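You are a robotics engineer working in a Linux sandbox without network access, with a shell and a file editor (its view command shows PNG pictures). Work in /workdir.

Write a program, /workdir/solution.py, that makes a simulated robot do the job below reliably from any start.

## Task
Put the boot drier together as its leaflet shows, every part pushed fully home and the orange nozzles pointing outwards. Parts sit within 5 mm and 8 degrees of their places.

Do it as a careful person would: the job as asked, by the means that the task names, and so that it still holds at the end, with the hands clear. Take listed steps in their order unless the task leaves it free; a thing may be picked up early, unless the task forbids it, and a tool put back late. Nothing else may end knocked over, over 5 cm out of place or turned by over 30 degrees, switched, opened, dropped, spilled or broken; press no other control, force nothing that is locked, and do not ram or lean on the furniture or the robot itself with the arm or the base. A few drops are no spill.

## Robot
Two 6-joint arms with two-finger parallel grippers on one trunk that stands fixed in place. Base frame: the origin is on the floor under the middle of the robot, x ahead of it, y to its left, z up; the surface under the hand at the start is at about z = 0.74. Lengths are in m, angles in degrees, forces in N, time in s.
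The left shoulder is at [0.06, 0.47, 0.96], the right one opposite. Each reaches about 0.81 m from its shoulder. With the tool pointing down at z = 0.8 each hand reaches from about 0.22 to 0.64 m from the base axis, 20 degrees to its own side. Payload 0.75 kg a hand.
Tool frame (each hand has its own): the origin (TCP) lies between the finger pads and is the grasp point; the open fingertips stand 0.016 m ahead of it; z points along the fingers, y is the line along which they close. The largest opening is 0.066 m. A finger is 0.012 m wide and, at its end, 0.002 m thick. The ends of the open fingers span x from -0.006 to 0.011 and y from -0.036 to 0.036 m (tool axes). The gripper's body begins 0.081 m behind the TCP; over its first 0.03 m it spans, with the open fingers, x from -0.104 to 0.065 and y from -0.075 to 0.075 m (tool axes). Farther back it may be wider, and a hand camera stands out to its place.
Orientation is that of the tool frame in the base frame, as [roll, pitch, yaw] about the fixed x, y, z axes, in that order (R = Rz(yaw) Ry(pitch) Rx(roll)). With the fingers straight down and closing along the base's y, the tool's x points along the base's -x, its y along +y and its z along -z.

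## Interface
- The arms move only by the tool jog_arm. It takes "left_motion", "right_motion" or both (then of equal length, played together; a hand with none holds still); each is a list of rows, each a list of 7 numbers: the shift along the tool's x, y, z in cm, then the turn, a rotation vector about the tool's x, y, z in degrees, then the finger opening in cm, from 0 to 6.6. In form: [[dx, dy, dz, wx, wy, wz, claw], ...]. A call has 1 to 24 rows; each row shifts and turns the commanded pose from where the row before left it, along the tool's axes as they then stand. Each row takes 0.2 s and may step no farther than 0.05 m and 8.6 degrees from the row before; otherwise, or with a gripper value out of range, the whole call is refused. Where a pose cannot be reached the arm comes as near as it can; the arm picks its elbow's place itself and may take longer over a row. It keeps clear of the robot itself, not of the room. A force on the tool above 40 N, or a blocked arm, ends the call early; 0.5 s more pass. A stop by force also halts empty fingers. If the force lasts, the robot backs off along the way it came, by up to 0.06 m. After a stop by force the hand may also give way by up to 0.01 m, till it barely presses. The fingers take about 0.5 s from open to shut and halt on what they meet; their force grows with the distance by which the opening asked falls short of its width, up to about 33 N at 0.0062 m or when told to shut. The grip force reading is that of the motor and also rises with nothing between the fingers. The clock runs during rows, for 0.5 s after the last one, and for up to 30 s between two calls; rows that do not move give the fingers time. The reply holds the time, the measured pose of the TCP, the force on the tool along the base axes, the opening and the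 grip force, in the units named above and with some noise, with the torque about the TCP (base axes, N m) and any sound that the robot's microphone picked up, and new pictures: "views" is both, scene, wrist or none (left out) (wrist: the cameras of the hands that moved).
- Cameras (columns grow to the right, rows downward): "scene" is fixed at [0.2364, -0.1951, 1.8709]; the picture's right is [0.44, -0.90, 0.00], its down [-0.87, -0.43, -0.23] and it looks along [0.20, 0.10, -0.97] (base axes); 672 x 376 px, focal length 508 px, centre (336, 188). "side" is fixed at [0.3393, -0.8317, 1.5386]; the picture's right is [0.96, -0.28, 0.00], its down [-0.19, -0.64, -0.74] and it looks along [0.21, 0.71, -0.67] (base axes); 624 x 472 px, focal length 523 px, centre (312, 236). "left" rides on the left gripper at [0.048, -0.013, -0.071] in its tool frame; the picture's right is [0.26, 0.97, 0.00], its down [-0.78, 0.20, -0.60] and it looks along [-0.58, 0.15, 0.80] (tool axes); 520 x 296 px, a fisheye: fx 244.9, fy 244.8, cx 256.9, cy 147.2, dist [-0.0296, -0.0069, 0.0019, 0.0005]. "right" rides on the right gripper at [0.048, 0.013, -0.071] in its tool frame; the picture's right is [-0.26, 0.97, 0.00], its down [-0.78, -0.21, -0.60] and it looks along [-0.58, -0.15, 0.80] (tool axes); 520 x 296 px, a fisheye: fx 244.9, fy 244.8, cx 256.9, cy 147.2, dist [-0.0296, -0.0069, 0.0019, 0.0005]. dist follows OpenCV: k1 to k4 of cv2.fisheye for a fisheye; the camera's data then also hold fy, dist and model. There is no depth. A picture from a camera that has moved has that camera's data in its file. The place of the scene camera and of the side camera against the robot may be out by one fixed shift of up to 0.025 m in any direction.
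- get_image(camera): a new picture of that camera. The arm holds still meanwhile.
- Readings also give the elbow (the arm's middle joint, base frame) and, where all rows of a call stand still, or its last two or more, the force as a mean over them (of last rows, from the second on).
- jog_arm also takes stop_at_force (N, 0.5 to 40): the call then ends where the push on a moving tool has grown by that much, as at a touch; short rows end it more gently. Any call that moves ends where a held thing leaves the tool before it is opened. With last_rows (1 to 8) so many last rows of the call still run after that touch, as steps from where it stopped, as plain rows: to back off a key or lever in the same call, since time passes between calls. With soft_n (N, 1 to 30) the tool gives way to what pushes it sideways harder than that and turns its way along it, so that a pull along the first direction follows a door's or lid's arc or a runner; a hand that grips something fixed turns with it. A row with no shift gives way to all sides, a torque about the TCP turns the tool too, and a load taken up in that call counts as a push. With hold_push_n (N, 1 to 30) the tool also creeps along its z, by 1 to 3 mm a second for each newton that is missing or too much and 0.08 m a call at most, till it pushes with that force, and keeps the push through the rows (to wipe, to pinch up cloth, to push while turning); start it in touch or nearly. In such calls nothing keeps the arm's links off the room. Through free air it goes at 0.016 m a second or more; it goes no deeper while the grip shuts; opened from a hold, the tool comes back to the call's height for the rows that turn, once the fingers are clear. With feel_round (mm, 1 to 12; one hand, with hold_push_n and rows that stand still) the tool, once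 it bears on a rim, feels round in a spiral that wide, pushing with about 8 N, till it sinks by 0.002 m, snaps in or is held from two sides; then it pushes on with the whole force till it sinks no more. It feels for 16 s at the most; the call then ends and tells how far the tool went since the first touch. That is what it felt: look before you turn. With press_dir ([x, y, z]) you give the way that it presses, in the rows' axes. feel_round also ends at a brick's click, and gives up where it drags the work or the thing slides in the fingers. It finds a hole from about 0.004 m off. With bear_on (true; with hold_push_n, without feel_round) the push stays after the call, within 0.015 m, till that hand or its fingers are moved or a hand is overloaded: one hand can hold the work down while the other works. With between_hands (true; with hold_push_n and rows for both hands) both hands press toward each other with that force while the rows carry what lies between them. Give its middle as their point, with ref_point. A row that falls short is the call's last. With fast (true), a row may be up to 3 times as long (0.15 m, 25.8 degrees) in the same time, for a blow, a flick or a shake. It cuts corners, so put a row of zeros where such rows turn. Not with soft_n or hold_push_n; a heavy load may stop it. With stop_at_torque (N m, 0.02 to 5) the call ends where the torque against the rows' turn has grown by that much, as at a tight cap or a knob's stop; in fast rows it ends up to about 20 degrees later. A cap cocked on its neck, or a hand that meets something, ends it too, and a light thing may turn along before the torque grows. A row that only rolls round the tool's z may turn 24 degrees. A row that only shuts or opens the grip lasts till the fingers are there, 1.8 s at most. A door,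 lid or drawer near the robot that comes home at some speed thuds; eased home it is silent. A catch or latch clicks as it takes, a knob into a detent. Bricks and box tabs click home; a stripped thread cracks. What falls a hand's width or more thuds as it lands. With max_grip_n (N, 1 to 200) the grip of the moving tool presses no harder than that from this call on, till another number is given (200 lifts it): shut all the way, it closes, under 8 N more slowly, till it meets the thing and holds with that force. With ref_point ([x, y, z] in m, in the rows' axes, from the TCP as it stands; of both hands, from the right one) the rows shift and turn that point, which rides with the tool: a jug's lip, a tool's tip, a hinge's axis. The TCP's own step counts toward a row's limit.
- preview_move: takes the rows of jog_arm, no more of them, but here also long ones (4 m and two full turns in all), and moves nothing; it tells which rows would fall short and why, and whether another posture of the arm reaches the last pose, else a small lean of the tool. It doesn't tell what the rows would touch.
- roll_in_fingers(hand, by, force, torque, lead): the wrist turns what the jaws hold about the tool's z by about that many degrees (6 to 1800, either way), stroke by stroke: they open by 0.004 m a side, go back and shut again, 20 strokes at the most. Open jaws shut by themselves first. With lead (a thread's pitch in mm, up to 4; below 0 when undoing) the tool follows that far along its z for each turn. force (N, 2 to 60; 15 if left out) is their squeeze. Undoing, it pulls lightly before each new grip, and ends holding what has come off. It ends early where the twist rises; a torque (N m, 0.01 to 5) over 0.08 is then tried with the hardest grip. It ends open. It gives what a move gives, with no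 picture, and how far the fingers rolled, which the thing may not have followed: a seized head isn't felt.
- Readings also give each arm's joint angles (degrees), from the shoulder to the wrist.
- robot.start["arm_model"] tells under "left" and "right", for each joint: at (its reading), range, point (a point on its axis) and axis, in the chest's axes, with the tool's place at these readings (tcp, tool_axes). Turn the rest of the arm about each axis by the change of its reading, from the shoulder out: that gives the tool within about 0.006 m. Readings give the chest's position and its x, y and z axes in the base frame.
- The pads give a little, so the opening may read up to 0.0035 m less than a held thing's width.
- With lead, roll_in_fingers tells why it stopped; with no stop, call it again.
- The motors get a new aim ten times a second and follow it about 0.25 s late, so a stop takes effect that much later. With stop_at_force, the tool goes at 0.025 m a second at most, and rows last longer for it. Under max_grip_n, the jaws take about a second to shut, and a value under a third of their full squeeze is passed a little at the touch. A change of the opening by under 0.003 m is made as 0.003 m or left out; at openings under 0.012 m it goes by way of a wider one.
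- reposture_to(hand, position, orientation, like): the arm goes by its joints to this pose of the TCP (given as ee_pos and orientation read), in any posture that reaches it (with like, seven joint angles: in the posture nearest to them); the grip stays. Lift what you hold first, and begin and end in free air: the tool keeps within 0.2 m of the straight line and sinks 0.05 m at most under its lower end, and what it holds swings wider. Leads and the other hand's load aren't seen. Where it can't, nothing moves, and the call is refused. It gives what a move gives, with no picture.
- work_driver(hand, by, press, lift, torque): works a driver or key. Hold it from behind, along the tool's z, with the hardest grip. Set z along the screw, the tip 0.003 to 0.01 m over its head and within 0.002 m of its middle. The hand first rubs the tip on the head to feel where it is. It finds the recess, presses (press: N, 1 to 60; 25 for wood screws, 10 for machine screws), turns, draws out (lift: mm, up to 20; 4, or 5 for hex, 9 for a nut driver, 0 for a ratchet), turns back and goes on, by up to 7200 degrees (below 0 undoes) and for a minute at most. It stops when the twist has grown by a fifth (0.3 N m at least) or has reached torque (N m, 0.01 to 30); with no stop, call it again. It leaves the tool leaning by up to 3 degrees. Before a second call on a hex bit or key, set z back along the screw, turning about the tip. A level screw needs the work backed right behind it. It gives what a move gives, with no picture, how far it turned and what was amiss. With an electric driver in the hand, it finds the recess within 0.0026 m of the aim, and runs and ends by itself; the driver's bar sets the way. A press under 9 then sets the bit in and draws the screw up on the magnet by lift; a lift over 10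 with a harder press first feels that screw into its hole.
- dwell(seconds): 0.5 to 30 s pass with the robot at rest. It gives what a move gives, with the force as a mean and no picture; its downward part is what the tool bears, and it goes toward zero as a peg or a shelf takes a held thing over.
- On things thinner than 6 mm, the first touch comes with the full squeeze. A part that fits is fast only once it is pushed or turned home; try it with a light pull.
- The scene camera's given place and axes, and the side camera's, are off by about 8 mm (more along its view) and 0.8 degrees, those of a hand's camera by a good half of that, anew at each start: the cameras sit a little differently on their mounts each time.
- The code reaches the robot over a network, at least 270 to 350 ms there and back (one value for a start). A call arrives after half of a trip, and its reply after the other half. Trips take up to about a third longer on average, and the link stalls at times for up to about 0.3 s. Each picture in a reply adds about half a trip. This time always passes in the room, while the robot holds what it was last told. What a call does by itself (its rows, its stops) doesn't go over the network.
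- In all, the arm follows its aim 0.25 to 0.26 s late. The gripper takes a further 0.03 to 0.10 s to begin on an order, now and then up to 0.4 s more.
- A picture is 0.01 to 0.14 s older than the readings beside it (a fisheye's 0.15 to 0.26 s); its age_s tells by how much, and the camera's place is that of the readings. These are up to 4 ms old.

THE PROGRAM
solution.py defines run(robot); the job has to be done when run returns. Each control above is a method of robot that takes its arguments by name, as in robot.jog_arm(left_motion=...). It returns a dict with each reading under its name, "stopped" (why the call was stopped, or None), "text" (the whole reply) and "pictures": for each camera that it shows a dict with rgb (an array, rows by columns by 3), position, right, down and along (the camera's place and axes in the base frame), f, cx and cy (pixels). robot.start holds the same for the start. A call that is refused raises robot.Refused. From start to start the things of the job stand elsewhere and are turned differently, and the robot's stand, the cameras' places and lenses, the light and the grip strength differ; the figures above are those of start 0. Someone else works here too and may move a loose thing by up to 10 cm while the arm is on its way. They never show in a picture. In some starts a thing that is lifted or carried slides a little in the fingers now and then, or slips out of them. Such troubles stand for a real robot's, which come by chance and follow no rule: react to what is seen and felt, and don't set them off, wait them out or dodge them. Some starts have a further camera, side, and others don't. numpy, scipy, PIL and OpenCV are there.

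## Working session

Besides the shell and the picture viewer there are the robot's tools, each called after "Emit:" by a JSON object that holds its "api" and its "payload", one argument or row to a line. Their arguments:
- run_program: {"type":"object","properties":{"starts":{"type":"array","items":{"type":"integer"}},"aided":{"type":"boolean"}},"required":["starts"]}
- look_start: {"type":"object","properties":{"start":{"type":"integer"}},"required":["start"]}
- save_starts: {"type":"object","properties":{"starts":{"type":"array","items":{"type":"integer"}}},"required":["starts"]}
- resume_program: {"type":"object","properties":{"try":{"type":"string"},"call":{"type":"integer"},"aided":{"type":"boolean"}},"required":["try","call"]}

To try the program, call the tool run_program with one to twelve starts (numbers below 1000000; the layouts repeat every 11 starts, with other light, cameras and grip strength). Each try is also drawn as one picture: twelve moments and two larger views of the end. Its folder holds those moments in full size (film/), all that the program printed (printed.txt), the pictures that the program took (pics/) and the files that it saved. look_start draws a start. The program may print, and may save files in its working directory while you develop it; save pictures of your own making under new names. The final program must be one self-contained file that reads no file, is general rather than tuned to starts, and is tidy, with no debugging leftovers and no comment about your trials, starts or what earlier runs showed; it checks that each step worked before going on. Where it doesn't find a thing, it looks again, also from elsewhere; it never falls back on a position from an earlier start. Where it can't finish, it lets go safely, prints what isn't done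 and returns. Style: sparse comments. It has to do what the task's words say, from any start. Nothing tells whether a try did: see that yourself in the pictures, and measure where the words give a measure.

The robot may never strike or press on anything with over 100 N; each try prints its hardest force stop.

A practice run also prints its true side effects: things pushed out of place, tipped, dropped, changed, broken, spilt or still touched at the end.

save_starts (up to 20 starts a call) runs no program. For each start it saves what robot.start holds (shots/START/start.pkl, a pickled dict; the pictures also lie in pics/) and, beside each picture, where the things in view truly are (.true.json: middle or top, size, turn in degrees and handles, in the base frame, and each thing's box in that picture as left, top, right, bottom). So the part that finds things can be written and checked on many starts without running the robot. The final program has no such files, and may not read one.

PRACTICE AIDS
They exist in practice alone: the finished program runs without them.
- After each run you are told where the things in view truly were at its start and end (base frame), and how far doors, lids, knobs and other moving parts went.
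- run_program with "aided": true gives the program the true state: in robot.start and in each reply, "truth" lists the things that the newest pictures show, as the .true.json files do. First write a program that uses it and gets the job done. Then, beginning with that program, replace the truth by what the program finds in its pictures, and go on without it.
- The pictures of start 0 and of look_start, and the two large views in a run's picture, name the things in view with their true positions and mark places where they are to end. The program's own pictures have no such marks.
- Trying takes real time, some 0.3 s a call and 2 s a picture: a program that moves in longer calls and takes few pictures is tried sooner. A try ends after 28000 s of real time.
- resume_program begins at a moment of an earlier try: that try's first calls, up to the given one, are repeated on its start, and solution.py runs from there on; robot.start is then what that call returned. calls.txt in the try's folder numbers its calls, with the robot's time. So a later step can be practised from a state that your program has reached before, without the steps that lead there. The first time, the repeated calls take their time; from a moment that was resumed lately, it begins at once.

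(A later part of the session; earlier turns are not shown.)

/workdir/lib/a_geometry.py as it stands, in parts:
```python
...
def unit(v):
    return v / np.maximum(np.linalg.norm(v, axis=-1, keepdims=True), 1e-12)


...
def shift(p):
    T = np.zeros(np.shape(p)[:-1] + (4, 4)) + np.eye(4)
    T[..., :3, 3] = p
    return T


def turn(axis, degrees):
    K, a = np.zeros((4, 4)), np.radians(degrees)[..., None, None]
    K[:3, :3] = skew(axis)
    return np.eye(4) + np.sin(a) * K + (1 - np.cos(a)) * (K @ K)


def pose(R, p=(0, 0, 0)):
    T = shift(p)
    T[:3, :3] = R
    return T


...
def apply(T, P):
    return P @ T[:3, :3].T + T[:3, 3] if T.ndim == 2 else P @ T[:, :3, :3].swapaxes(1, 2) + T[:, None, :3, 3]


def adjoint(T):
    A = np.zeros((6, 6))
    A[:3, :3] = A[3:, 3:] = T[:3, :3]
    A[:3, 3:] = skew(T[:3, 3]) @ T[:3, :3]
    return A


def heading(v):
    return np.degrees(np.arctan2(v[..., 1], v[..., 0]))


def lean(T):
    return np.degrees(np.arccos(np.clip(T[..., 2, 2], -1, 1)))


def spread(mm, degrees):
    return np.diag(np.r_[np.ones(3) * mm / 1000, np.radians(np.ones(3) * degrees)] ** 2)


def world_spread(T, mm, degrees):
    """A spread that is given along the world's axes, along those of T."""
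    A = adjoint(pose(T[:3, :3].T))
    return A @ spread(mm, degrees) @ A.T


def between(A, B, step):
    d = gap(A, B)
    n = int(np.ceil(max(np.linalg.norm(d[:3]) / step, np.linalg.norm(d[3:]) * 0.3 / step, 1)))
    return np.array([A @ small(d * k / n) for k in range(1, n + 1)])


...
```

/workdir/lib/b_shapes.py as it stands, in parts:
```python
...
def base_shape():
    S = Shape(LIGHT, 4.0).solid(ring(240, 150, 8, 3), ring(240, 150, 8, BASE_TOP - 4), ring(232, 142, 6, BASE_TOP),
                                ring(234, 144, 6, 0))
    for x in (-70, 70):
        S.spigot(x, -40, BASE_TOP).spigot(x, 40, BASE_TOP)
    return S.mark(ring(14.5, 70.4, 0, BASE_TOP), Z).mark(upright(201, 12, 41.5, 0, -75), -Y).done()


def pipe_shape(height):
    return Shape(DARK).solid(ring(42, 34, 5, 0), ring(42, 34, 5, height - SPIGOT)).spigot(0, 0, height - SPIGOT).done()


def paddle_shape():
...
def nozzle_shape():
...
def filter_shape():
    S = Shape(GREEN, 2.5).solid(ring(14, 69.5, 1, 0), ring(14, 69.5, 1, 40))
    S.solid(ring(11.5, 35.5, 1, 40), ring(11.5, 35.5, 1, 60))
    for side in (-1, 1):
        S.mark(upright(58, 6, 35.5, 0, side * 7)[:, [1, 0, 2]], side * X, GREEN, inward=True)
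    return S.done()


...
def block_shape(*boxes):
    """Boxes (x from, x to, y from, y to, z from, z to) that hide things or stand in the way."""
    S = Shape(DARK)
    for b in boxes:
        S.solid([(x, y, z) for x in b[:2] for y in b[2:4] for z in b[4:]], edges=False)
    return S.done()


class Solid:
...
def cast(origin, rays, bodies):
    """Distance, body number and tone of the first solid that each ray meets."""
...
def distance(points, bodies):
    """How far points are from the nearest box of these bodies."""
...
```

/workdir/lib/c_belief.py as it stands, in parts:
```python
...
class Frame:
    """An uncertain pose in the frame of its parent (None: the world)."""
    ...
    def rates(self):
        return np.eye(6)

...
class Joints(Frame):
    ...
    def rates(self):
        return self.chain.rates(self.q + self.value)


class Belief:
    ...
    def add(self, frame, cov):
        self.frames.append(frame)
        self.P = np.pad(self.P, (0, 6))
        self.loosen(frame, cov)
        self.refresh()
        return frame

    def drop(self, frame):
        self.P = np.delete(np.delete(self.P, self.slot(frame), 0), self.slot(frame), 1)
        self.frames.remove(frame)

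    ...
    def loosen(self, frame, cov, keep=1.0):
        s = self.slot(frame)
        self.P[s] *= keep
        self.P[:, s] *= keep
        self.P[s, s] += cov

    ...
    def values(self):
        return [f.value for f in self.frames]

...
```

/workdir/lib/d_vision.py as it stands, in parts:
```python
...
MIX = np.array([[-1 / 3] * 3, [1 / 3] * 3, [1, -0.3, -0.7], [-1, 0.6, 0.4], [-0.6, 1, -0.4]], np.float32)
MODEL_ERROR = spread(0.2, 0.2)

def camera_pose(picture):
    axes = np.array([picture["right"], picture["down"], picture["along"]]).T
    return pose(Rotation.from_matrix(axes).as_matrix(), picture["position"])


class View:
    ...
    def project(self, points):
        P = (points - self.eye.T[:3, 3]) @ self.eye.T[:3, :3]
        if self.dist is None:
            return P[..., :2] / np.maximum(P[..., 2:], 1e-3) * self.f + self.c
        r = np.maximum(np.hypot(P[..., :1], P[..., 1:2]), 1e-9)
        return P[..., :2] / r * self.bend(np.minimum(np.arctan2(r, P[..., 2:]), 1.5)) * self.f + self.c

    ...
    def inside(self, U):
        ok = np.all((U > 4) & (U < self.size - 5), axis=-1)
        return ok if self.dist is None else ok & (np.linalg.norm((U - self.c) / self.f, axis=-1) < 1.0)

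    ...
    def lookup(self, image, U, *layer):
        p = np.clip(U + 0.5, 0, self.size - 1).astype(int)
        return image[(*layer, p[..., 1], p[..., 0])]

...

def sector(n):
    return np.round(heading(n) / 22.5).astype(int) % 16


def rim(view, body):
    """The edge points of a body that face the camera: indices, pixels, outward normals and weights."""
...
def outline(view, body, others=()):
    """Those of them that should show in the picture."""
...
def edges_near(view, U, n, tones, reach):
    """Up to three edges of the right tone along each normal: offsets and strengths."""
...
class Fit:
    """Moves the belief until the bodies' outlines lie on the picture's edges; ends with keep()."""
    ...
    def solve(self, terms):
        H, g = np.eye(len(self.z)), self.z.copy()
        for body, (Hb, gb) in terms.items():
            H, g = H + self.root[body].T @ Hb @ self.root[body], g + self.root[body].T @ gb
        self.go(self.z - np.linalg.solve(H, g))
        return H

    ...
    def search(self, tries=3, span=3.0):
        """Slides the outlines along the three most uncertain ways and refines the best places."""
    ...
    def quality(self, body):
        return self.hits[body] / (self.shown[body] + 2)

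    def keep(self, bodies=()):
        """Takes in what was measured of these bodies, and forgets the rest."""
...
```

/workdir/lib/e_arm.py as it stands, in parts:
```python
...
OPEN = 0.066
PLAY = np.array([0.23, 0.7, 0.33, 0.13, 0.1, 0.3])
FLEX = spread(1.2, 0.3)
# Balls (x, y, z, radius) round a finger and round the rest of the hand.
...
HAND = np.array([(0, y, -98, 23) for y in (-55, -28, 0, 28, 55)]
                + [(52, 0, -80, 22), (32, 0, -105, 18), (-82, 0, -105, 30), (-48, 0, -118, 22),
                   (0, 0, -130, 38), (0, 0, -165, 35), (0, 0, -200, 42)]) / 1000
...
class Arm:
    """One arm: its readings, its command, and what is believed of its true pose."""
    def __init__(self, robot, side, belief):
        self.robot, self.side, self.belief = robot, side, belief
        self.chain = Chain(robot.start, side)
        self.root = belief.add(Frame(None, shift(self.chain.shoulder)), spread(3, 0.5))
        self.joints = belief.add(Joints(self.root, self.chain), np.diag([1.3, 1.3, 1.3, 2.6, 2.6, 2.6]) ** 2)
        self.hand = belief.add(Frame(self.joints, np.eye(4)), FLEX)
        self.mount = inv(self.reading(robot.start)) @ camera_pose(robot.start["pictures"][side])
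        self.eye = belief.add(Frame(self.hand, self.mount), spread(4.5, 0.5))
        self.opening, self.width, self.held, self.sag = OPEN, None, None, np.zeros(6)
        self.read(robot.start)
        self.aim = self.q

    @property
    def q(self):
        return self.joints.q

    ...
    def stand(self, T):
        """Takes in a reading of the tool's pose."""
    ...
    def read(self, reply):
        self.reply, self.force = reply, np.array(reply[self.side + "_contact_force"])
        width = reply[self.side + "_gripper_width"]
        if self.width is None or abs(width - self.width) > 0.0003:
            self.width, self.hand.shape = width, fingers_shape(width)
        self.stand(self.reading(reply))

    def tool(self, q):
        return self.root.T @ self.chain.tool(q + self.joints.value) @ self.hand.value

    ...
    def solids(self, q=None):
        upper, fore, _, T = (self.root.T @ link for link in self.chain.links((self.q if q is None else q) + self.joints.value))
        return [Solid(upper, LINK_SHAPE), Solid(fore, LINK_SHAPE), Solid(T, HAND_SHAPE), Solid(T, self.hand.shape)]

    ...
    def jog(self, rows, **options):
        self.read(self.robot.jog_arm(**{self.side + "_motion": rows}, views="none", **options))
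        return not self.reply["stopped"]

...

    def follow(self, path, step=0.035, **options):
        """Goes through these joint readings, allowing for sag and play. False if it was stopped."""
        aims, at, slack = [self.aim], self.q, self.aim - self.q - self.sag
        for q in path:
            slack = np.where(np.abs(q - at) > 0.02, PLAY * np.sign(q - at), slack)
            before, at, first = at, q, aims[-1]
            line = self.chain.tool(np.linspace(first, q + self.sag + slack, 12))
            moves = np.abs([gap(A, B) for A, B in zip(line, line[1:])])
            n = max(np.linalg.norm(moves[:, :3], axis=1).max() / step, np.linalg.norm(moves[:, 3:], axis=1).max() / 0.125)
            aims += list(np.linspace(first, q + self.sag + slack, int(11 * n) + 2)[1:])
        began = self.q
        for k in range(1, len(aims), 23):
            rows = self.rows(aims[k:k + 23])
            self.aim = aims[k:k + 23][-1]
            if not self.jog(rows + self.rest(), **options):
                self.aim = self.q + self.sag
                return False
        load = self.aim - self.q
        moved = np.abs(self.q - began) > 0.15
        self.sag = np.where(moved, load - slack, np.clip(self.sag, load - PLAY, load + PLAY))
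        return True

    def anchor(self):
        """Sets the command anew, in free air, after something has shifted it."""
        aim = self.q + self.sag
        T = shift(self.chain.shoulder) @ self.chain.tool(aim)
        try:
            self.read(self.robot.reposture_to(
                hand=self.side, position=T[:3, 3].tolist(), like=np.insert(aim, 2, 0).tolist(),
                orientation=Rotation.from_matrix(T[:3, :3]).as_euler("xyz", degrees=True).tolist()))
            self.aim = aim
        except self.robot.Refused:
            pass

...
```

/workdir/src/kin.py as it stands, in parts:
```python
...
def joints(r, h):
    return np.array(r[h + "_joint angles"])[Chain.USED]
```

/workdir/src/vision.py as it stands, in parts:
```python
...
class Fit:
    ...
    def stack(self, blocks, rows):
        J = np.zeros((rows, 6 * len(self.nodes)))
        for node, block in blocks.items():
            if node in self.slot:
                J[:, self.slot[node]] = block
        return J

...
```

```bash
cd /workdir && python - <<'E'
s=open('lib/e_arm.py').read()
s=s.replace("""PLAY = np.array([0.23, 0.7, 0.33, 0.13, 0.1, 0.3])
""","""# Per joint, in degrees: how far the command stands from the reading by weight (sag), and by friction (play).
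SAG_AND_PLAY = np.array([(0, 0.2), (-0.9, 0.55), (-0.6, 0.4), (0, 0.13), (0, 0.13), (0, 0.3)])
""")
s=s.replace("""        self.opening, self.width, self.held, self.sag = OPEN, None, None, np.zeros(6)
        self.read(robot.start)
        self.aim = self.q
""","""        self.opening, self.width, self.held = OPEN, None, None
        self.sag, self.play = SAG_AND_PLAY.T.copy()
        self.unsure = np.array([np.diag([0.3, play / 2]) ** 2 for play in self.play])
        self.read(robot.start)
        self.aim = self.q + self.sag
""")
a=s.index("    def follow("); b=s.index("    def anchor(")
s=s[:a]+'''    def drive(self, aims, **options):
        """Takes the command through these joint angles. False if the arm was stopped."""
        fine = [self.aim]
        for aim in aims:
            line = self.chain.tool(np.linspace(fine[-1], aim, 9))
            moves = np.array([gap(A, B) for A, B in zip(line, line[1:])]).reshape(8, 2, 3)
            n = (np.linalg.norm(moves, axis=2) / [0.035, 0.125]).max() * 8
            fine += list(np.linspace(fine[-1], aim, int(n) + 2)[1:])
        for k in range(1, len(fine), 23):
            rows = self.rows(fine[k:k + 23])
            self.aim = fine[k:k + 23][-1]
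            if not self.jog(rows + self.rest(), **options):
                self.aim = self.q + self.sag
                return False
        return True

    def aims(self, path):
        """Commands for a path of readings, with the play taken up beforehand."""
        aims, slack = [], self.aim - self.q - self.sag
        for a, b in zip([self.q, *path], path):
            before, slack = slack, np.where(np.abs(b - a) > 0.015, self.play * np.sign(b - a), slack)
            aims += [a + self.sag + slack] * bool(np.abs(slack - before).max() > 0.3) + [b + self.sag + slack]
        return aims

    def follow(self, path):
        """Goes through these readings in free air, and learns sag and play from where it ends."""
        began, aims = self.q, self.aims(path)
        if not self.drive(aims):
            return False
        way, load = np.sign(aims[-1] - path[-1] - self.sag), self.aim - self.q
        self.unsure[:, 0, 0] += (0.03 + min(0.012 * np.linalg.norm(self.q - began), 0.25)) ** 2
        for j in range(6):
            pushed = (load[j] - self.sag[j]) * way[j] > self.play[j]
            if abs(self.q[j] - began[j]) > 0.2 and abs(path[-1][j] - began[j]) > 0.015 or pushed:
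                h = np.array([1, way[j]])
                gain = self.unsure[j] @ h / (h @ self.unsure[j] @ h + 0.06 ** 2)
                step = gain * np.clip(load[j] - self.sag[j] - self.play[j] * way[j], -1.2, 1.2)
                self.sag[j], self.play[j] = self.sag[j] + step[0], np.clip(self.play[j] + step[1], 0.03, 1.1)
                self.unsure[j] -= np.outer(gain, h @ self.unsure[j])
        return np.abs(self.q - path[-1]).max() < 4

    def slide(self, T):
        """Goes straight to a true pose."""
        return self.follow(self.solve(between(self.hand.T, T, 0.02))[0])

    def trim(self, T, point, tolerance):
        """A small step toward a pose, judged at a point, that spares the heavy joints a change of direction."""
        A = adjoint(shift(-point) @ self.hand.T) / tolerance[:, None]
        e, J = A @ gap(self.hand.T, T), A @ self.joints.rates()
        best = (np.inf, None)
        for mask in range(8):
            free = [j for j in range(6) if not mask >> j & 1]
            step = np.zeros(6)
            step[free] = np.linalg.solve(J[:, free].T @ J[:, free] + 0.5 * np.eye(len(free)), J[:, free].T @ e)
            crossing = np.abs(self.play * np.sign(step) - (self.aim - self.q - self.sag))[free]
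            cost = np.sum((e - J @ step) ** 2) + np.sum(((0.03 + 0.15 * crossing) * np.linalg.norm(J[:, free], axis=0)) ** 2)
            best = min(best, (cost, mask, step))
        return self.follow([self.q + best[2]])

    def miss(self, T, point):
        """What is left to go to a pose, at a point and along the world's axes."""
        return adjoint(shift(-point) @ self.hand.T) @ gap(self.hand.T, T)

    def settle(self, T, point, tolerance, tries=3):
        for _ in range(tries):
            miss = self.miss(T, point)
            if np.all(np.abs(miss) < tolerance):
                break
            far = np.linalg.norm(miss[:3]) > 0.012 or np.linalg.norm(miss[3:]) > 0.07
            if not (self.slide(T) if far else self.trim(T, point, tolerance)):
                return False
        return True

'''+s[b:]
open('lib/e_arm.py','w').write(s)
s=open('lib/d_vision.py').read()
s=s.replace('''

def sector(n):''','''
    def likeness(self, tone):
        """How well each pixel's colour suits a tone; the tone None stands for any strong colour."""
        if "tones" not in self.maps:
            ramp = lambda v, a, b: np.clip((v - a) / (b - a), 0, 1)
            U = self.project(np.stack(np.meshgrid(np.arange(0.25, 0.7, 0.01), np.arange(-0.6, 0.6, 0.01), TABLE), -1))
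            table = np.r_[self.lookup(self.rgb, U[self.inside(U)]).mean(1), 130.0]
            level = self.rgb.mean(2) / np.median(table[table > 0.6 * np.percentile(table, 70)])
            grey = np.median(np.vstack([self.rgb[(level > 0.15) & (level < 0.55)], [[50.0] * 3]]), 0) + 5
            C = self.rgb * (grey.mean() / grey)
            r, g, b = C = np.moveaxis(C / (C.sum(2, keepdims=True) + 20), -1, 0)
            plain = ramp(np.ptp(C, axis=0), 0.16, 0.10)
            self.maps["tones"] = [ramp(level, 0.7, 0.52) * plain, ramp(level, 1.15, 1.35) * plain,
                                  ramp(r - g, 0.06, 0.11) * ramp(r - b, 0.13, 0.2) * ramp(r - g - 0.6 * (g - b), -0.01, 0.02),
                                  ramp(np.minimum(g, b + 0.02) - r, 0.09, 0.14), ramp(g - np.maximum(r, b), 0.04, 0.08), 1 - plain]
        return self.maps["tones"][-1 if tone is None else tone]


def sector(n):''')
s=s.replace("MODEL_ERROR = spread","TABLE = 0.74\nMODEL_ERROR = spread")
open('lib/d_vision.py','w').write(s)
E
cat > lib/f_world.py <<'E'
from e_arm import *
from dev import trace, snap  # dev

# ---------------------------------------------------------------- the parts


class Kind:
    """A sort of part: its shape, the ways it can lie, and the ways to take it."""

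    def __init__(self, name, shape, count, undersides, pinches, twofold=True):
        self.name, self.shape, self.count, self.twofold = name, shape, count, twofold
        self.rests = [np.eye(4)]
        for down in map(unit, np.array(undersides, float).reshape(-1, 3)):
            R = turn(unit(np.cross(down, -Z)), np.degrees(np.arccos(-down[2])))
            self.rests.append(shift(-Z * apply(R, shape.V)[:, 2].min()) @ R)
        grasps = []
        for axis, point, width, cost in pinches:
            for side in (axis, -axis):
                for tilt in range(-130, 131, 10):
                    G = (shift(np.array(point) / 1000) @ turn(axis, tilt)
                         @ pose(np.c_[np.cross(side, -Z), side, -Z]) @ shift(-0.008 * Z))
                    if (distance(apply(G, HAND[:, :3]), [Solid(np.eye(4), shape)]) - HAND[:, 3]).min() > 0.008:
                        grasps.append((G, width / 1000, cost + (max(abs(tilt) - 20, 0) / 50) ** 2))
        self.grasps, self.widths, self.costs = map(np.array, zip(*grasps))


def pipe_kind(name, height):
    pinches = [(axis, (0, 0, z), width, cost) for axis, width in ((X, 42), (Y, 34))
               for z, cost in ((height - SPIGOT - 18, 0), (height * 0.42, 1))]
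    return Kind(name, pipe_shape(height), 2, [X, Y], pinches)


SPIGOTS = [(x, y) for y in (40, -40) for x in (70, -70)]
BASE = Kind("base", base_shape(), 1, [], [(axis, (x, y, BASE_TOP + 13), width, 0) for x, y in SPIGOTS
                                          for axis, width in ((X, 34.5), (Y, 26.5))], twofold=False)
FILTER = Kind("filter", filter_shape(), 1, [X, Y], [(X, (0, 0, 53), 11.5, 0), (Y, (0, 0, 52), 35.5, 1.5)])
LONG_PIPE, SHORT_PIPE = pipe_kind("long pipe", LONG), pipe_kind("short pipe", SHORT)
NOZZLE = Kind("nozzle", nozzle_shape(), 2, [Y, -Y, (0.88, 0, -0.47), (-0.78, 0, 0.62), (-0.98, 0, 0.2)],
              [(Y, (2, 0, 40), 34.5, 0), (X, (0, 0, 15), 42, 3)], twofold=False)
PADDLE = Kind("paddle", paddle_shape(), 2, [(0, 0.986, 0.167), (0.99, 0, -0.14)],
              [(Y, (0, 0, 58), 16, 0), (X, (0, 0, 55), 54, 3)])
KINDS = [BASE, LONG_PIPE, SHORT_PIPE, NOZZLE, PADDLE, FILTER]


class Part(Frame):
    def __init__(self, kind, T):
        super().__init__(None, T, kind.shape)
        self.kind, self.sightings, self.misses, self.seated = kind, 0, 0, False


# ---------------------------------------------------------------- what is on the table

AREA = np.array([(0.19, -0.7), (0.76, 0.7)])
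CELL = 0.01
GRID = np.stack(np.meshgrid(*[np.arange(a, b, CELL) for a, b in AREA.T], TABLE + 0.015, indexing="ij"), -1)[:, :, 0]
PLATFORM = Solid(shift(Z * TABLE), block_shape((-400, 175, -800, 800, 0, 95)))
LEAFLET = Solid(shift((0.71, 0, TABLE)) @ turn(Y, 20), block_shape((0, 200, -650, 30, 0, 290)))


def in_area(P):
    return np.all((P[..., :2] > AREA[0]) & (P[..., :2] < AREA[1]), axis=-1)


class World:
    def __init__(self, robot):
        self.robot, self.belief, self.parts = robot, Belief(), []
        self.arms = {side: Arm(robot, side, self.belief) for side in ("left", "right")}
        self.fixed = {name: self.belief.add(Frame(None, camera_pose(picture)), spread(16, 0.9))
                      for name, picture in robot.start["pictures"].items() if name not in self.arms}
        self.coloured, self.plain = np.zeros((2, *GRID.shape[:2]))
        self.cloth = np.zeros(GRID.shape[:2])

    def of(self, kind):
        return [p for p in self.parts if p.kind is kind]

    def missing(self):
        return [kind for kind in KINDS if len(self.of(kind)) < kind.count]

    def forget(self, part):
        for p in [p for p in self.parts if part in p.line()]:
            trace("forget", p.kind.name, p.T[:3, 3])  # dev
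            self.parts.remove(p)
            self.belief.drop(p)

    def shoot(self, camera):
        picture = self.robot.get_image(camera=camera)["pictures"][camera]
        snap(self, camera, picture)  # dev
        if camera in self.fixed:
            self.belief.loosen(self.fixed[camera], spread(0.3, 0.02))
            return View(picture, self.fixed[camera])
        arm = self.arms[camera]
        arm.stand(camera_pose(picture) @ inv(arm.mount))
        return View(picture, arm.eye)

    def screens(self, view):
        found = [PLATFORM, *self.parts]
        for arm in self.arms.values():
            found += [arm.hand] if view.eye is arm.eye else arm.solids()
        return found

    def calibrate(self, arm, view):
        """Finds where a hand's camera sits, by the outline of its fingers."""
        fit = Fit(self.belief, view, [arm.hand], []).search()
        trace("fingers", arm.side, round(fit.quality(arm.hand), 2))  # dev
        good = fit.quality(arm.hand) > 0.35
        fit.keep([arm.hand] * good)
        return good

    def slack(self, part, mm, degrees):
        """The spread of a part that has slid on the table or between the fingers."""
        if part.parent is None:
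            return world_spread(part.T, (mm, mm, mm / 8), (degrees / 8, degrees / 8, degrees))
        holder = [arm for arm in self.arms.values() if arm.held is part]
        if not holder:
            return spread((mm / 8, mm / 8, mm / 2), degrees / 6)
        A = adjoint(inv(part.T) @ holder[0].hand.T @ shift(0.008 * Z))
        return A @ spread((mm, mm / 8, mm), (degrees / 4, degrees, degrees / 4)) @ A.T

    def track(self, view):
        """Fits the known parts that a view should show, and returns those that it does show."""
        screens, eye = self.screens(view), view.eye.T[:3, 3]
        near = [p for p in self.parts if view.dist is None or np.linalg.norm(apply(p.T, p.shape.middle) - eye) < 0.48]
        shown = [p for p in near if outline(view, p, screens)[3].sum() > 12]
        if not shown:
            return []
        fit = Fit(self.belief, view, shown, screens).search()
        good = [p for p in shown if fit.quality(p) > 0.5]
        trace("track", [(p.kind.name[:5], round(fit.quality(p), 2), int(fit.shown[p])) for p in shown], round(float(fit.z @ fit.z), 1))  # dev
        fit.keep(good)
        for part in [p for p in shown if p not in good and fit.shown[p] > 20]:
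            before = self.belief.P.copy()
            self.belief.loosen(part, self.slack(part, 7, 10))
            again = Fit(self.belief, view, [part], screens).search()
            trace("  again", part.kind.name, round(again.quality(part), 2))  # dev
            if again.quality(part) > max(0.55, fit.quality(part) + 0.15):
                again.keep([part])
                good.append(part)
            else:
                again.keep()
                self.belief.P = before
                part.misses += (fit.quality(part) < 0.35) + (self.covered(view, part, screens) < 0.4)
        for part in good:
            part.misses, part.sightings = 0, part.sightings + 1
        snap(self, view)  # dev
        return good

    def covered(self, view, part, screens):
        """The share of a part's expected outline that has its colour inside."""
        i, U, n, w = outline(view, part, screens)
        w = w * ~part.shape.flat[i]
        return (w @ view.lookup(view.likeness(part.shape.tone), U - 2.5 * n) + 3) / (w.sum() + 3)

    def guesses(self, view, kind):
        """Poses at which a kind's silhouette covers its colour best, among pixels that nothing known explains."""
        S, eye = kind.shape, view.eye.T[:3, 3]
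        step, cell = (5, 80) if kind is BASE else (2, 40)
        like = cv2.blur(view.likeness(S.tone), (step + 1, step + 1))
        U = np.argwhere(cv2.blur(like, (3 * step - 1,) * 2)[::step, ::step] > 0.6)[:, ::-1] * float(step)
        U = U[view.inside(U)]
        rays = view.rays(U)
        free = (rays[:, 2] < -0.3) & (cast(eye, rays, self.screens(view))[1] < 0)
        U, rays, found = U[free], rays[free], []
        for rest in kind.rests:
            middle = apply(rest, S.middle)
            P = eye + rays * ((TABLE + 0.002 + middle[2] - eye[2]) / rays[:, 2:])
            ok = in_area(P)
            cells = (U // cell) @ [1, 1000]
            for c in np.unique(cells[ok]):
                k = np.flatnonzero(ok & (cells == c))
                at, best = P[k].mean(0), []
                half = kind is BASE or (kind.twofold and rest is kind.rests[0])
                for yaw in range(0, 180 if half else 360, 6 if kind is BASE else 20) if len(k) > 3 else ():
                    body = Solid(shift(at) @ turn(Z, yaw) @ shift(-middle) @ rest, S)
                    i, V, n, w = rim(view, body)
                    w = w * ~S.flat[i]
                    pick = np.searchsorted(np.cumsum(w), (np.arange(48) + 0.5) / 48 * w.sum())
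                    V, n = U[k, None] + V[pick] - view.project(at), n[pick] * (step + 0.5)
                    score = (view.lookup(like, V - n) - view.lookup(like, V + n)).mean(1)
                    best.append((score.max(), shift(P[k[score.argmax()]] - at) @ body.T, rest))
                found += sorted(best, key=lambda g: -g[0])[:3]
        return [(score - 0.04 * (rest is not kind.rests[0]), kind, T) for score, T, rest in found if score > 0.3]

    def probe(self, view, kind, T, keep=False):
        """Fits a new part from a guess; returns its evidence and its pose."""
        part = Part(kind, T)
        loose = (0.3, 0.1) if kind is BASE else (2, 0.5) if lean(T) < 5 else (3, 5)
        self.belief.add(part, world_spread(T, (7, 7, loose[0]), (loose[1], loose[1], 12)))
        screens = self.screens(view)
        fit = Fit(self.belief, view, [part], screens).search(2)
        seen = fit.shown[part] / max(rim(view, part)[3].sum(), 1)
        sound = (fit.quality(part) > 0.55 and fit.shown[part] > 15 and seen > (0.4 if kind is BASE else 0.5)
                 and self.covered(view, part, screens) > (0.4 if kind is BASE else 0.75))
        result = (fit.evidence - (4 if lean(T) > 5 else 0) if sound else -np.inf), part.T
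        trace("  probe", kind.name, part.T[:3, 3], int(lean(T)), int(heading(part.T[:, 0])), round(fit.quality(part), 2), int(fit.shown[part]), round(seen, 2), round(self.covered(view, part, screens), 2), round(result[0], 1), keep, level=2)  # dev
        fit.keep([part] * bool(keep and sound))
        if keep and sound:
            self.parts.append(part)
            trace("found", kind.name, part.T[:3, 3], int(lean(T)), int(heading(part.T[:, 0])), round(fit.quality(part), 2))  # dev
        else:
            self.belief.drop(part)
        return result

    def detect(self, view, kinds):
        """Adds the parts of these kinds that a view shows and that are not known yet."""
        for tone in (LIGHT, ORANGE, TEAL, GREEN, DARK):
            if not any(k.shape.tone == tone for k in kinds):
                continue
            rivals = [k for k in KINDS if k.shape.tone == tone]
            guesses, failures = sorted((g for k in rivals for g in self.guesses(view, k)), key=lambda g: -g[0]), 0
            place = lambda kind, T: view.project(apply(T, kind.shape.middle))
            while guesses and failures < 3 and any(k in self.missing() for k in rivals):
                score, kind, T = guesses[0]
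                radius = view.f[0] * (0.08 if kind is BASE else 0.025) / np.linalg.norm(T[:3, 3] - view.eye.T[:3, 3])
                close = [np.linalg.norm(place(*g[1:]) - place(kind, T)) < radius for g in guesses]
                tries = []
                for g in [g for g, c in zip(guesses, close) if c and g[0] > score - 0.2]:
                    if len(tries) < 6 and not any(g[1] is k and np.linalg.norm(gap(U, g[2])[3:]) < 0.5 for k, U in tries):
                        tries.append(g[1:])
                if kind is BASE:
                    tries = [(k, U @ turn(Z, a)) for k, U in tries[:2] for a in (0, 180)]
                guesses = [g for g, c in zip(guesses, close) if not c]
                evidence, kind, T = max(((self.probe(view, k, U)[0], k, U) for k, U in tries), key=lambda r: r[0])
                if evidence > 5 and kind in self.missing():
                    self.probe(view, kind, T, keep=True)
                    rays = view.rays(np.array([place(*g[1:]) for g in guesses]).reshape(-1, 2))
                    guesses = [g for g, who in zip(guesses, cast(view.eye.T[:3, 3], rays, self.parts)[1]) if who < 0]
                else:
                    failures += 1
        snap(self, view)  # dev

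    def map_cloth(self, view):
        """Counts which cells of the table lie under something coloured that is no part, and heaps it up."""
        U = view.project(GRID).reshape(-1, 2)
        clear = view.inside(U) & (cast(view.eye.T[:3, 3], view.rays(U), self.screens(view))[1] < 0)
        like = cv2.morphologyEx(view.likeness(None), cv2.MORPH_CLOSE, np.ones((9, 9)))
        coloured = view.lookup(like, U) > 0.5
        self.coloured += (clear & coloured).reshape(self.plain.shape)
        self.plain += (clear & ~coloured).reshape(self.plain.shape)
        mask = cv2.morphologyEx((self.coloured > 1.5 * self.plain + 0.5).astype(np.uint8), cv2.MORPH_OPEN, np.ones((5, 5)))
        for contour in cv2.findContours(mask, cv2.RETR_EXTERNAL, cv2.CHAIN_APPROX_NONE)[0]:
            cv2.drawContours(mask, [contour], 0, 1, -1)
        self.cloth = np.minimum(cv2.distanceTransform(mask, cv2.DIST_L2, 3) * CELL * 1.5, 0.11)
E
cat > lib/dev.py <<'E'
"""Development aids; stripped from the final program."""
import os, pickle, time, numpy as np, cv2
np.set_printoptions(suppress=True, linewidth=220, precision=4, legacy='1.25')
LEVEL = 1
STATE = dict(n=0, calls=0, t0=time.time(), draw=True, truth=None, pic=None, cam=None, log=[], record=False)
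def trace(*a, level=1):
    if level <= LEVEL: print(f"[{STATE['calls']}]", *a, flush=True)
def snap(world, a, picture=None):
    from d_vision import outline, edges_near
    if picture is not None:
        STATE['n'] += 1; STATE['pic'] = picture; STATE['cam'] = a
        trace('pic', STATE['n'], a); return
    if not STATE['draw']: return
    view = a; s = 2
    im = cv2.resize(np.asarray(STATE['pic']['rgb'])[:, :, ::-1], None, fx=s, fy=s, interpolation=cv2.INTER_CUBIC)
    sc = world.screens(view)
    for b in world.parts:
        i, U, n, w = outline(view, b, sc)
        if not len(i): continue
        at, pw = edges_near(view, U, n, b.shape.tones[i], 3)
        for u, o in zip(U, (pw * np.exp(-0.5 * at ** 2)).max(1) > 0.4):
            cv2.circle(im, tuple(np.round(((u + 0.5) * s - 0.5) * 16).astype(int)), 12, (0, 255, 0) if o else (0, 0, 255), -1, cv2.LINE_AA, 4)
    cv2.putText(im, f"{STATE['n']} {STATE['cam']}", (5, 28), 0, 1, (0, 255, 255), 2)
    os.makedirs('dbg', exist_ok=True); cv2.imwrite(f"dbg/{STATE['n']:03d}.jpg", im)
E
cat > tmp/t14.py <<'E'
import sys,pickle,time,os; sys.path[:0]=['/workdir/lib','/workdir']
from f_world import *
import dev
LAY=pickle.load(open('/workdir/tmp/lay.pkl','rb'))
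NAME={'base':'boot drier base','filter':'charcoal filter','nozzle':'boot nozzle','paddle':'glove paddle','long pipe':'long pipe','short pipe':'short pipe'}
class Fake:
    def __init__(s,D): s.start=D['start']
    def get_image(s,camera): return {'pictures':{camera:s.cur['pic']}}
dev.LEVEL=int(sys.argv[1])
for k in map(int,sys.argv[2:]):
    D=pickle.load(open(f'/workdir/runs/008_start{k}/log.pkl','rb')); R=Fake(D); os.makedirs(f'/workdir/tmp/s{k}',exist_ok=True); os.chdir(f'/workdir/tmp/s{k}'); dev.STATE['n']=0
    t=time.time(); W=World(R); hist=[]
    for h,a in W.arms.items(): W.calibrate(a,View(R.start['pictures'][h],a.eye))
    for j in (0,1,3,5,4,6,2):
        l=R.cur=D['log'][j]
        for h,a in W.arms.items(): a.read(l['r'][h])
        v=W.shoot(l['c']); W.track(v)
        for p in list(W.parts):
            if p.misses>=2 and p in W.parts: W.forget(p)
        if l['c']!='scene': W.detect(v,W.missing())
        W.map_cloth(v); hist.append(len(W.parts))
    out=[]
    for p in W.parts:
        T=min((T for n,T,s in LAY[k%11] if n==NAME[p.kind.name]),key=lambda T:np.linalg.norm(T[:3,3]-p.T[:3,3]))
        a=min(np.degrees(np.linalg.norm(gap(T@turn(Z,b),p.T)[3:])) for b in ((0,180) if p.kind.twofold else (0,)))
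        out.append(f"{p.kind.name[:2]}{p.sightings}:{np.linalg.norm(T[:3,3]-p.T[:3,3])*1000:.0f}/{a:.0f}")
    print(k,hist,' '.join(out),round(time.time()-t,1),'s')
    cv2.imwrite('cloth.png',cv2.resize((W.cloth[::-1,::-1]*2300).astype(np.uint8),None,fx=4,fy=4,interpolation=0))
E
OMP_NUM_THREADS=1 python tmp/t14.py 2 20 | cut -c1-220 | head -120
```

```text
[0] fingers left 0.9Traceback (most recent call last):
  File "/workdir/tmp/t14.py", line 13, in <module>
    for h,a in W.arms.items(): W.calibrate(a,View(R.start['pictures'][h],a.eye))
                               ~~~~~~~~~~~^^^^^^^^^^^^^^^^^^^^^^^^^^^^^^^^^^^^^^
  File "/workdir/lib/f_world.py", line 106, in calibrate
    fit.keep([arm.hand] * good)
             ~~~~~~~~~~~^~~~~~
TypeError: can't multiply sequence by non-int of type 'numpy.bool'
```

```bash
cd /workdir && sed -i 's/good = fit.quality(arm.hand) > 0.35/good = bool(fit.quality(arm.hand) > 0.35)/' lib/f_world.py && OMP_NUM_THREADS=1 python tmp/t14.py 2 20 | cut -c1-220 | head -120
```

```text
[0] fingers left 0.9
[0] fingers right 0.9
[0] pic 1 left
[0]   probe base [0.6143 0.0593 0.742 ] 0 105 0.73 198 0.57 0.42 74.3 False
[0]   probe base [0.6143 0.0592 0.742 ] 0 -74 0.74 197 0.57 0.42 76.0 False
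[0]   probe base [ 0.6191 -0.0234  0.742 ] 0 53 0.19 105 0.36 0.78 -inf False
[0]   probe base [ 0.6207 -0.0249  0.742 ] 0 -126 0.17 149 0.42 0.84 -inf False
[0]   probe base [0.6143 0.0592 0.742 ] 0 -74 0.74 197 0.57 0.42 76.0 True
[0] found base [0.6143 0.0593 0.742 ] 0 -74 0.74
[0]   probe paddle [0.5962 0.5751 0.742 ] 0 43 0.49 19 0.26 0.98 -inf False
[0]   probe paddle [0.5769 0.5592 0.7627] 81 44 0.6 15 0.22 0.99 -inf False
[0]   probe paddle [0.5938 0.6022 0.7627] 81 -99 0.18 47 0.46 0.8 -inf False
[0]   probe paddle [0.579  0.5614 0.7627] 99 -35 0.4 28 0.31 0.99 -inf False
[0]   probe paddle [0.5627 0.675  0.7421] 0 41 0.24 19 0.28 0.7 -inf False
[0]   probe paddle [0.5539 0.6617 0.7631] 99 -45 0.12 22 0.27 0.7 -inf False
[0]   probe paddle [0.5717 0.5524 0.742 ] 0 59 0.2 18 0.23 0.57 -inf False
[0]   probe paddle [0.6    0.5622 0.7626] 99 31 0.2 58 0.58 0.99 -inf False
[0]   probe paddle [0.5961 0.5846 0.7625] 81 -127 0.26 18 0.24 0.75 -inf False
[0]   probe long pipe [0.5869 0.385  0.7433] 0 92 0.85 67 0.5 1.0 34.5 False
[0]   probe long pipe [0.5922 0.3875 0.742 ] 0 165 0.45 89 0.63 0.95 -inf False
[0]   probe long pipe [0.5869 0.385  0.7433] 0 92 0.85 67 0.5 1.0 34.5 True
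[0] found long pipe [0.5869 0.3851 0.7432] 0 92 0.85
[0]   probe short pipe [0.4994 0.2897 0.7422] 0 93 0.88 78 0.63 1.0 43.8 False
[0]   probe short pipe [0.4984 0.2902 0.7425] 0 90 0.87 80 0.64 1.0 40.1 False
[0]   probe short pipe [0.4994 0.2897 0.7422] 0 93 0.88 78 0.63 1.0 43.8 True
[0] found short pipe [0.4994 0.2897 0.7422] 0 93 0.88
[0]   probe short pipe [0.4949 0.3811 0.7423] 0 92 0.88 88 0.7 1.0 48.7 False
[0]   probe short pipe [0.4952 0.3829 0.7422] 0 127 0.38 77 0.61 0.79 -inf False
[0]   probe short pipe [0.4766 0.38   0.7595] 90 -85 0.68 41 0.59 0.93 10.8 False
[0]   probe short pipe [0.5377 0.3861 0.7615] 90 95 0.41 58 0.69 0.7 -inf False
[0]   probe short pipe [0.4949 0.3811 0.7423] 0 92 0.88 88 0.7 1.0 48.7 True
[0] found short pipe [0.4949 0.3811 0.7423] 0 92 0.88
[0]   probe short pipe [0.591  0.2948 0.742 ] 0 97 0.39 32 0.3 1.0 -inf False
[0]   probe long pipe [0.5906 0.2947 0.7425] 0 88 0.84 21 0.16 1.0 -inf False
[0]   probe short pipe [0.5915 0.2965 0.7421] 0 19 0.2 37 0.33 0.96 -inf False
[0]   probe short pipe [0.596  0.294  0.7421] 0 61 0.29 38 0.36 0.98 -inf False
[0]   probe short pipe [0.6507 0.2841 0.7598] 90 83 0.35 43 0.45 0.98 -inf False
[0]   probe short pipe [0.5718 0.2929 0.7637] 90 8 0.63 12 0.21 1.0 -inf False
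[0]   probe long pipe [0.4794 0.3832 0.763 ] 90 70 0.38 3 0.03 0.83 -inf False
[0]   probe long pipe [0.5932 0.2932 0.7416] 0 5 0.61 27 0.19 0.99 -inf False
[0]   probe long pipe [0.5708 0.2917 0.7637] 90 2 0.66 17 0.22 1.0 -inf False
[0]   probe long pipe [0.7261 0.2777 0.7596] 90 84 0.35 43 0.41 1.0 -inf False
[0]   probe long pipe [0.572  0.297  0.7595] 90 -95 0.66 15 0.2 1.0 -inf False
[0]   probe long pipe [0.7155 0.288  0.762 ] 90 23 0.33 28 0.24 0.88 -inf False
[0] pic 2 right
[0]   probe nozzle [ 0.5699 -0.2131  0.7418] 0 -170 0.29 50 0.3 1.0 -inf False
[0]   probe nozzle [ 0.5459 -0.196   0.742 ] 0 -86 0.88 57 0.34 0.92 -inf False
[0]   probe nozzle [ 0.5249 -0.1919  0.7605] 61 -23 0.48 38 0.3 0.87 -inf False
[0]   probe nozzle [ 0.5293 -0.2274  0.7606] 61 21 0.45 22 0.18 0.71 -inf False
[0]   probe nozzle [ 0.5252 -0.1945  0.782 ] 128 -4 0.57 34 0.25 0.91 -inf False
[0]   probe nozzle [ 0.4974 -0.3991  0.7418] 0 24 0.54 50 0.34 0.91 -inf False
[0]   probe nozzle [ 0.5019 -0.4043  0.742 ] 0 169 0.31 44 0.24 0.9 -inf False
[0]   probe nozzle [ 0.5622 -0.4009  0.7605] 61 -171 0.93 40 0.29 1.0 -inf False
[0]   probe nozzle [ 0.4869 -0.4009  0.7824] 128 5 0.64 36 0.25 0.87 -inf False
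[0]   probe nozzle [ 0.5413 -0.4045  0.7672] 101 166 0.28 58 0.36 0.96 -inf False
[0]   probe nozzle [ 0.4873 -0.4148  0.7666] 101 14 0.53 37 0.29 1.0 -inf False
[0]   probe nozzle [ 0.5457 -0.3904  0.742 ] 0 172 0.3 52 0.3 0.92 -inf False
[0]   probe nozzle [ 0.5373 -0.4063  0.7418] 0 100 0.36 56 0.33 0.74 -inf False
[0]   probe nozzle [ 0.506  -0.3788  0.7605] 61 -4 0.74 23 0.18 0.95 -inf False
[0]   probe nozzle [ 0.4996 -0.4105  0.7606] 61 10 0.63 36 0.27 0.97 -inf False
[0]   probe nozzle [ 0.5957 -0.3982  0.7677] 101 -144 0.42 61 0.39 0.75 -inf False
[0]   probe paddle [ 0.6584 -0.3183  0.7419] 0 92 0.84 53 0.47 1.0 -inf False
[0]   probe paddle [ 0.6583 -0.3192  0.7418] 0 82 0.8 53 0.48 1.0 -inf False
[0]   probe paddle [ 0.7245 -0.3114  0.7631] 99 94 0.51 57 0.52 0.73 -inf False
[0]   probe paddle [ 0.628  -0.3147  0.7627] 99 -94 0.65 37 0.37 1.0 -inf False
[0]   probe paddle [ 0.4644 -0.2173  0.7419] 0 95 0.88 40 0.31 1.0 -inf False
[0]   probe paddle [ 0.4249 -0.2242  0.7631] 99 -66 0.43 62 0.43 0.98 -inf False
[0]   probe paddle [ 0.515  -0.1674  0.7622] 99 131 0.39 77 0.54 0.53 -inf False
[0]   probe paddle [ 0.7072 -0.3285  0.7624] 99 -89 0.57 29 0.34 1.0 -inf False
[0]   probe filter [ 0.6521 -0.2586  0.7419] 0 94 0.76 21 0.43 0.99 -inf False
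[0]   probe filter [ 0.6181 -0.2639  0.7764] 90 -85 0.78 33 0.66 1.0 11.6 False
[0]   probe filter [ 0.663  -0.255   0.7764] 90 95 0.72 42 0.82 0.94 12.8 False
[0]   probe filter [ 0.663  -0.255   0.7764] 90 95 0.72 42 0.82 0.94 12.8 True
[0] found filter [ 0.6623 -0.2552  0.7765] 90 95 0.72
[0] pic 3 left
[0] track [('base', 0.85, 257), ('long ', 0.91, 89), ('short', 0.88, 89), ('short', 0.91, 97)] 7.7
[0]   probe nozzle [ 0.5593 -0.1464  0.7413] 0 115 0.22 32 0.26 0.58 -inf False
[0]   probe nozzle [ 0.585  -0.1932  0.7656] 101 115 0.44 30 0.25 0.86 -inf False
[0]   probe nozzle [ 0.5568 -0.1449  0.783 ] 128 -63 0.47 27 0.26 0.79 -inf False
[0]   probe nozzle [ 0.5823 -0.1885  0.761 ] 61 117 0.31 24 0.23 0.73 -inf False
[0]   probe nozzle [ 0.5653 -0.16    0.7596] 90 11 0.48 21 0.2 0.65 -inf False
[0]   probe nozzle [ 0.5574 -0.1218  0.7613] 61 -79 0.13 10 0.1 0.44 -inf False
[0]   probe nozzle [ 0.5676 -0.3596  0.7833] 128 -60 0.19 10 0.12 0.71 -inf False
[0]   probe nozzle [ 0.5789 -0.4121  0.7676] 101 92 0.45 25 0.26 0.86 -inf False
[0]   probe nozzle [ 0.5919 -0.4038  0.7617] 61 123 0.28 23 0.25 0.72 -inf False
[0]   probe nozzle [ 0.5678 -0.3534  0.7415] 0 124 0.11 25 0.27 0.57 -inf False
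[0]   probe nozzle [ 0.6071 -0.4383  0.76  ] 90 43 0.26 23 0.26 0.64 -inf False
[0]   probe nozzle [ 0.5682 -0.3654  0.7617] 90 -141 0.23 14 0.18 0.7 -inf False
[0]   probe nozzle [ 0.5614 -0.4128  0.7612] 90 69 0.32 24 0.27 0.63 -inf False
[0]   probe nozzle [ 0.525  -0.4055  0.7693] 101 128 0.4 23 0.23 0.4 -inf False
[0]   probe nozzle [ 0.5134 -0.3384  0.7416] 0 98 0.25 22 0.23 0.54 -inf False
[0]   probe nozzle [ 0.5105 -0.3116  0.7604] 61 -80 0.02 8 0.1 0.36 -inf False
[0]   probe nozzle [ 0.5365 -0.4196  0.7616] 90 168 0.3 25 0.27 0.58 -inf False
[0]   probe nozzle [ 0.5246 -0.3937  0.7599] 61 103 0.14 13 0.14 0.44 -inf False
[0]   probe paddle [ 0.4886 -0.2051  0.7418] 0 97 0.79 10 0.16 1.0 -inf False
[0]   probe paddle [ 0.485  -0.183   0.7624] 81 -69 0.65 19 0.29 0.99 -inf False
[0]   probe paddle [ 0.4885 -0.2105  0.7632] 81 104 0.45 17 0.24 0.83 -inf False
[0]   probe paddle [ 0.4765 -0.1638  0.7427] 0 123 0.45 25 0.34 0.68 -inf False
[0]   probe paddle [ 0.5309 -0.3071  0.7646] 81 116 0.4 11 0.17 0.57 -inf False
[0]   probe long pipe [0.5901 0.2947 0.7422] 0 88 0.87 38 0.26 1.0 -inf False
[0]   probe short pipe [0.5891 0.2937 0.7422] 0 92 0.25 81 0.68 1.0 -inf False
[0]   probe short pipe [0.5722 0.2907 0.7592] 90 -81 0.49 22 0.34 0.96 -inf False
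[0]   probe short pipe [0.5908 0.2959 0.7417] 0 60 0.25 98 0.8 0.97 -inf False
[0]   probe long pipe [0.5653 0.288  0.7422] 0 39 0.33 97 0.58 0.87 -inf False
[0]   probe long pipe [0.5662 0.2837 0.7423] 0 94 0.33 79 0.5 0.78 -inf False
[0]   probe long pipe [0.5651 0.2846 0.742 ] 0 0 0.41 84 0.5 0.9 -inf False
[0]   probe long pipe [0.6336 0.3253 0.7635] 90 -70 0.32 23 0.32 1.0 -inf False
[0]   probe long pipe [0.7818 0.3815 0.7635] 90 136 0.2 68 0.59 0.2 -inf False
[0] pic 4 right
[0] track [('base', 0.92, 325), ('filte', 0.12, 59)] 20.6
[0]   again filter 0.33
[0]   probe nozzle [ 0.5607 -0.1818  0.7423] 0 -85 0.93 53 0.32 1.0 -inf False
[0]   probe nozzle [ 0.5461 -0.1776  0.761 ] 90 -107 0.45 61 0.4 1.0 -inf False
[0]   probe nozzle [ 0.5929 -0.2089  0.7599] 90 -144 0.24 63 0.36 0.79 -inf False
[0]   probe nozzle [ 0.526  -0.4179  0.7663] 101 123 0.22 45 0.29 0.77 -inf False
[0]   probe nozzle [ 0.4961 -0.378   0.7417] 0 95 0.2 43 0.25 0.37 -inf False
[0]   probe nozzle [ 0.5057 -0.3772  0.7424] 0 43 0.24 60 0.37 0.76 -inf False
[0]   probe nozzle [ 0.5507 -0.4003  0.7601] 90 90 0.29 51 0.34 0.77 -inf False
[0]   probe nozzle [ 0.4976 -0.3713  0.7833] 128 -56 0.24 33 0.24 0.61 -inf False
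[0]   probe nozzle [ 0.4815 -0.3385  0.7601] 61 -57 0.11 32 0.25 0.41 -inf False
```

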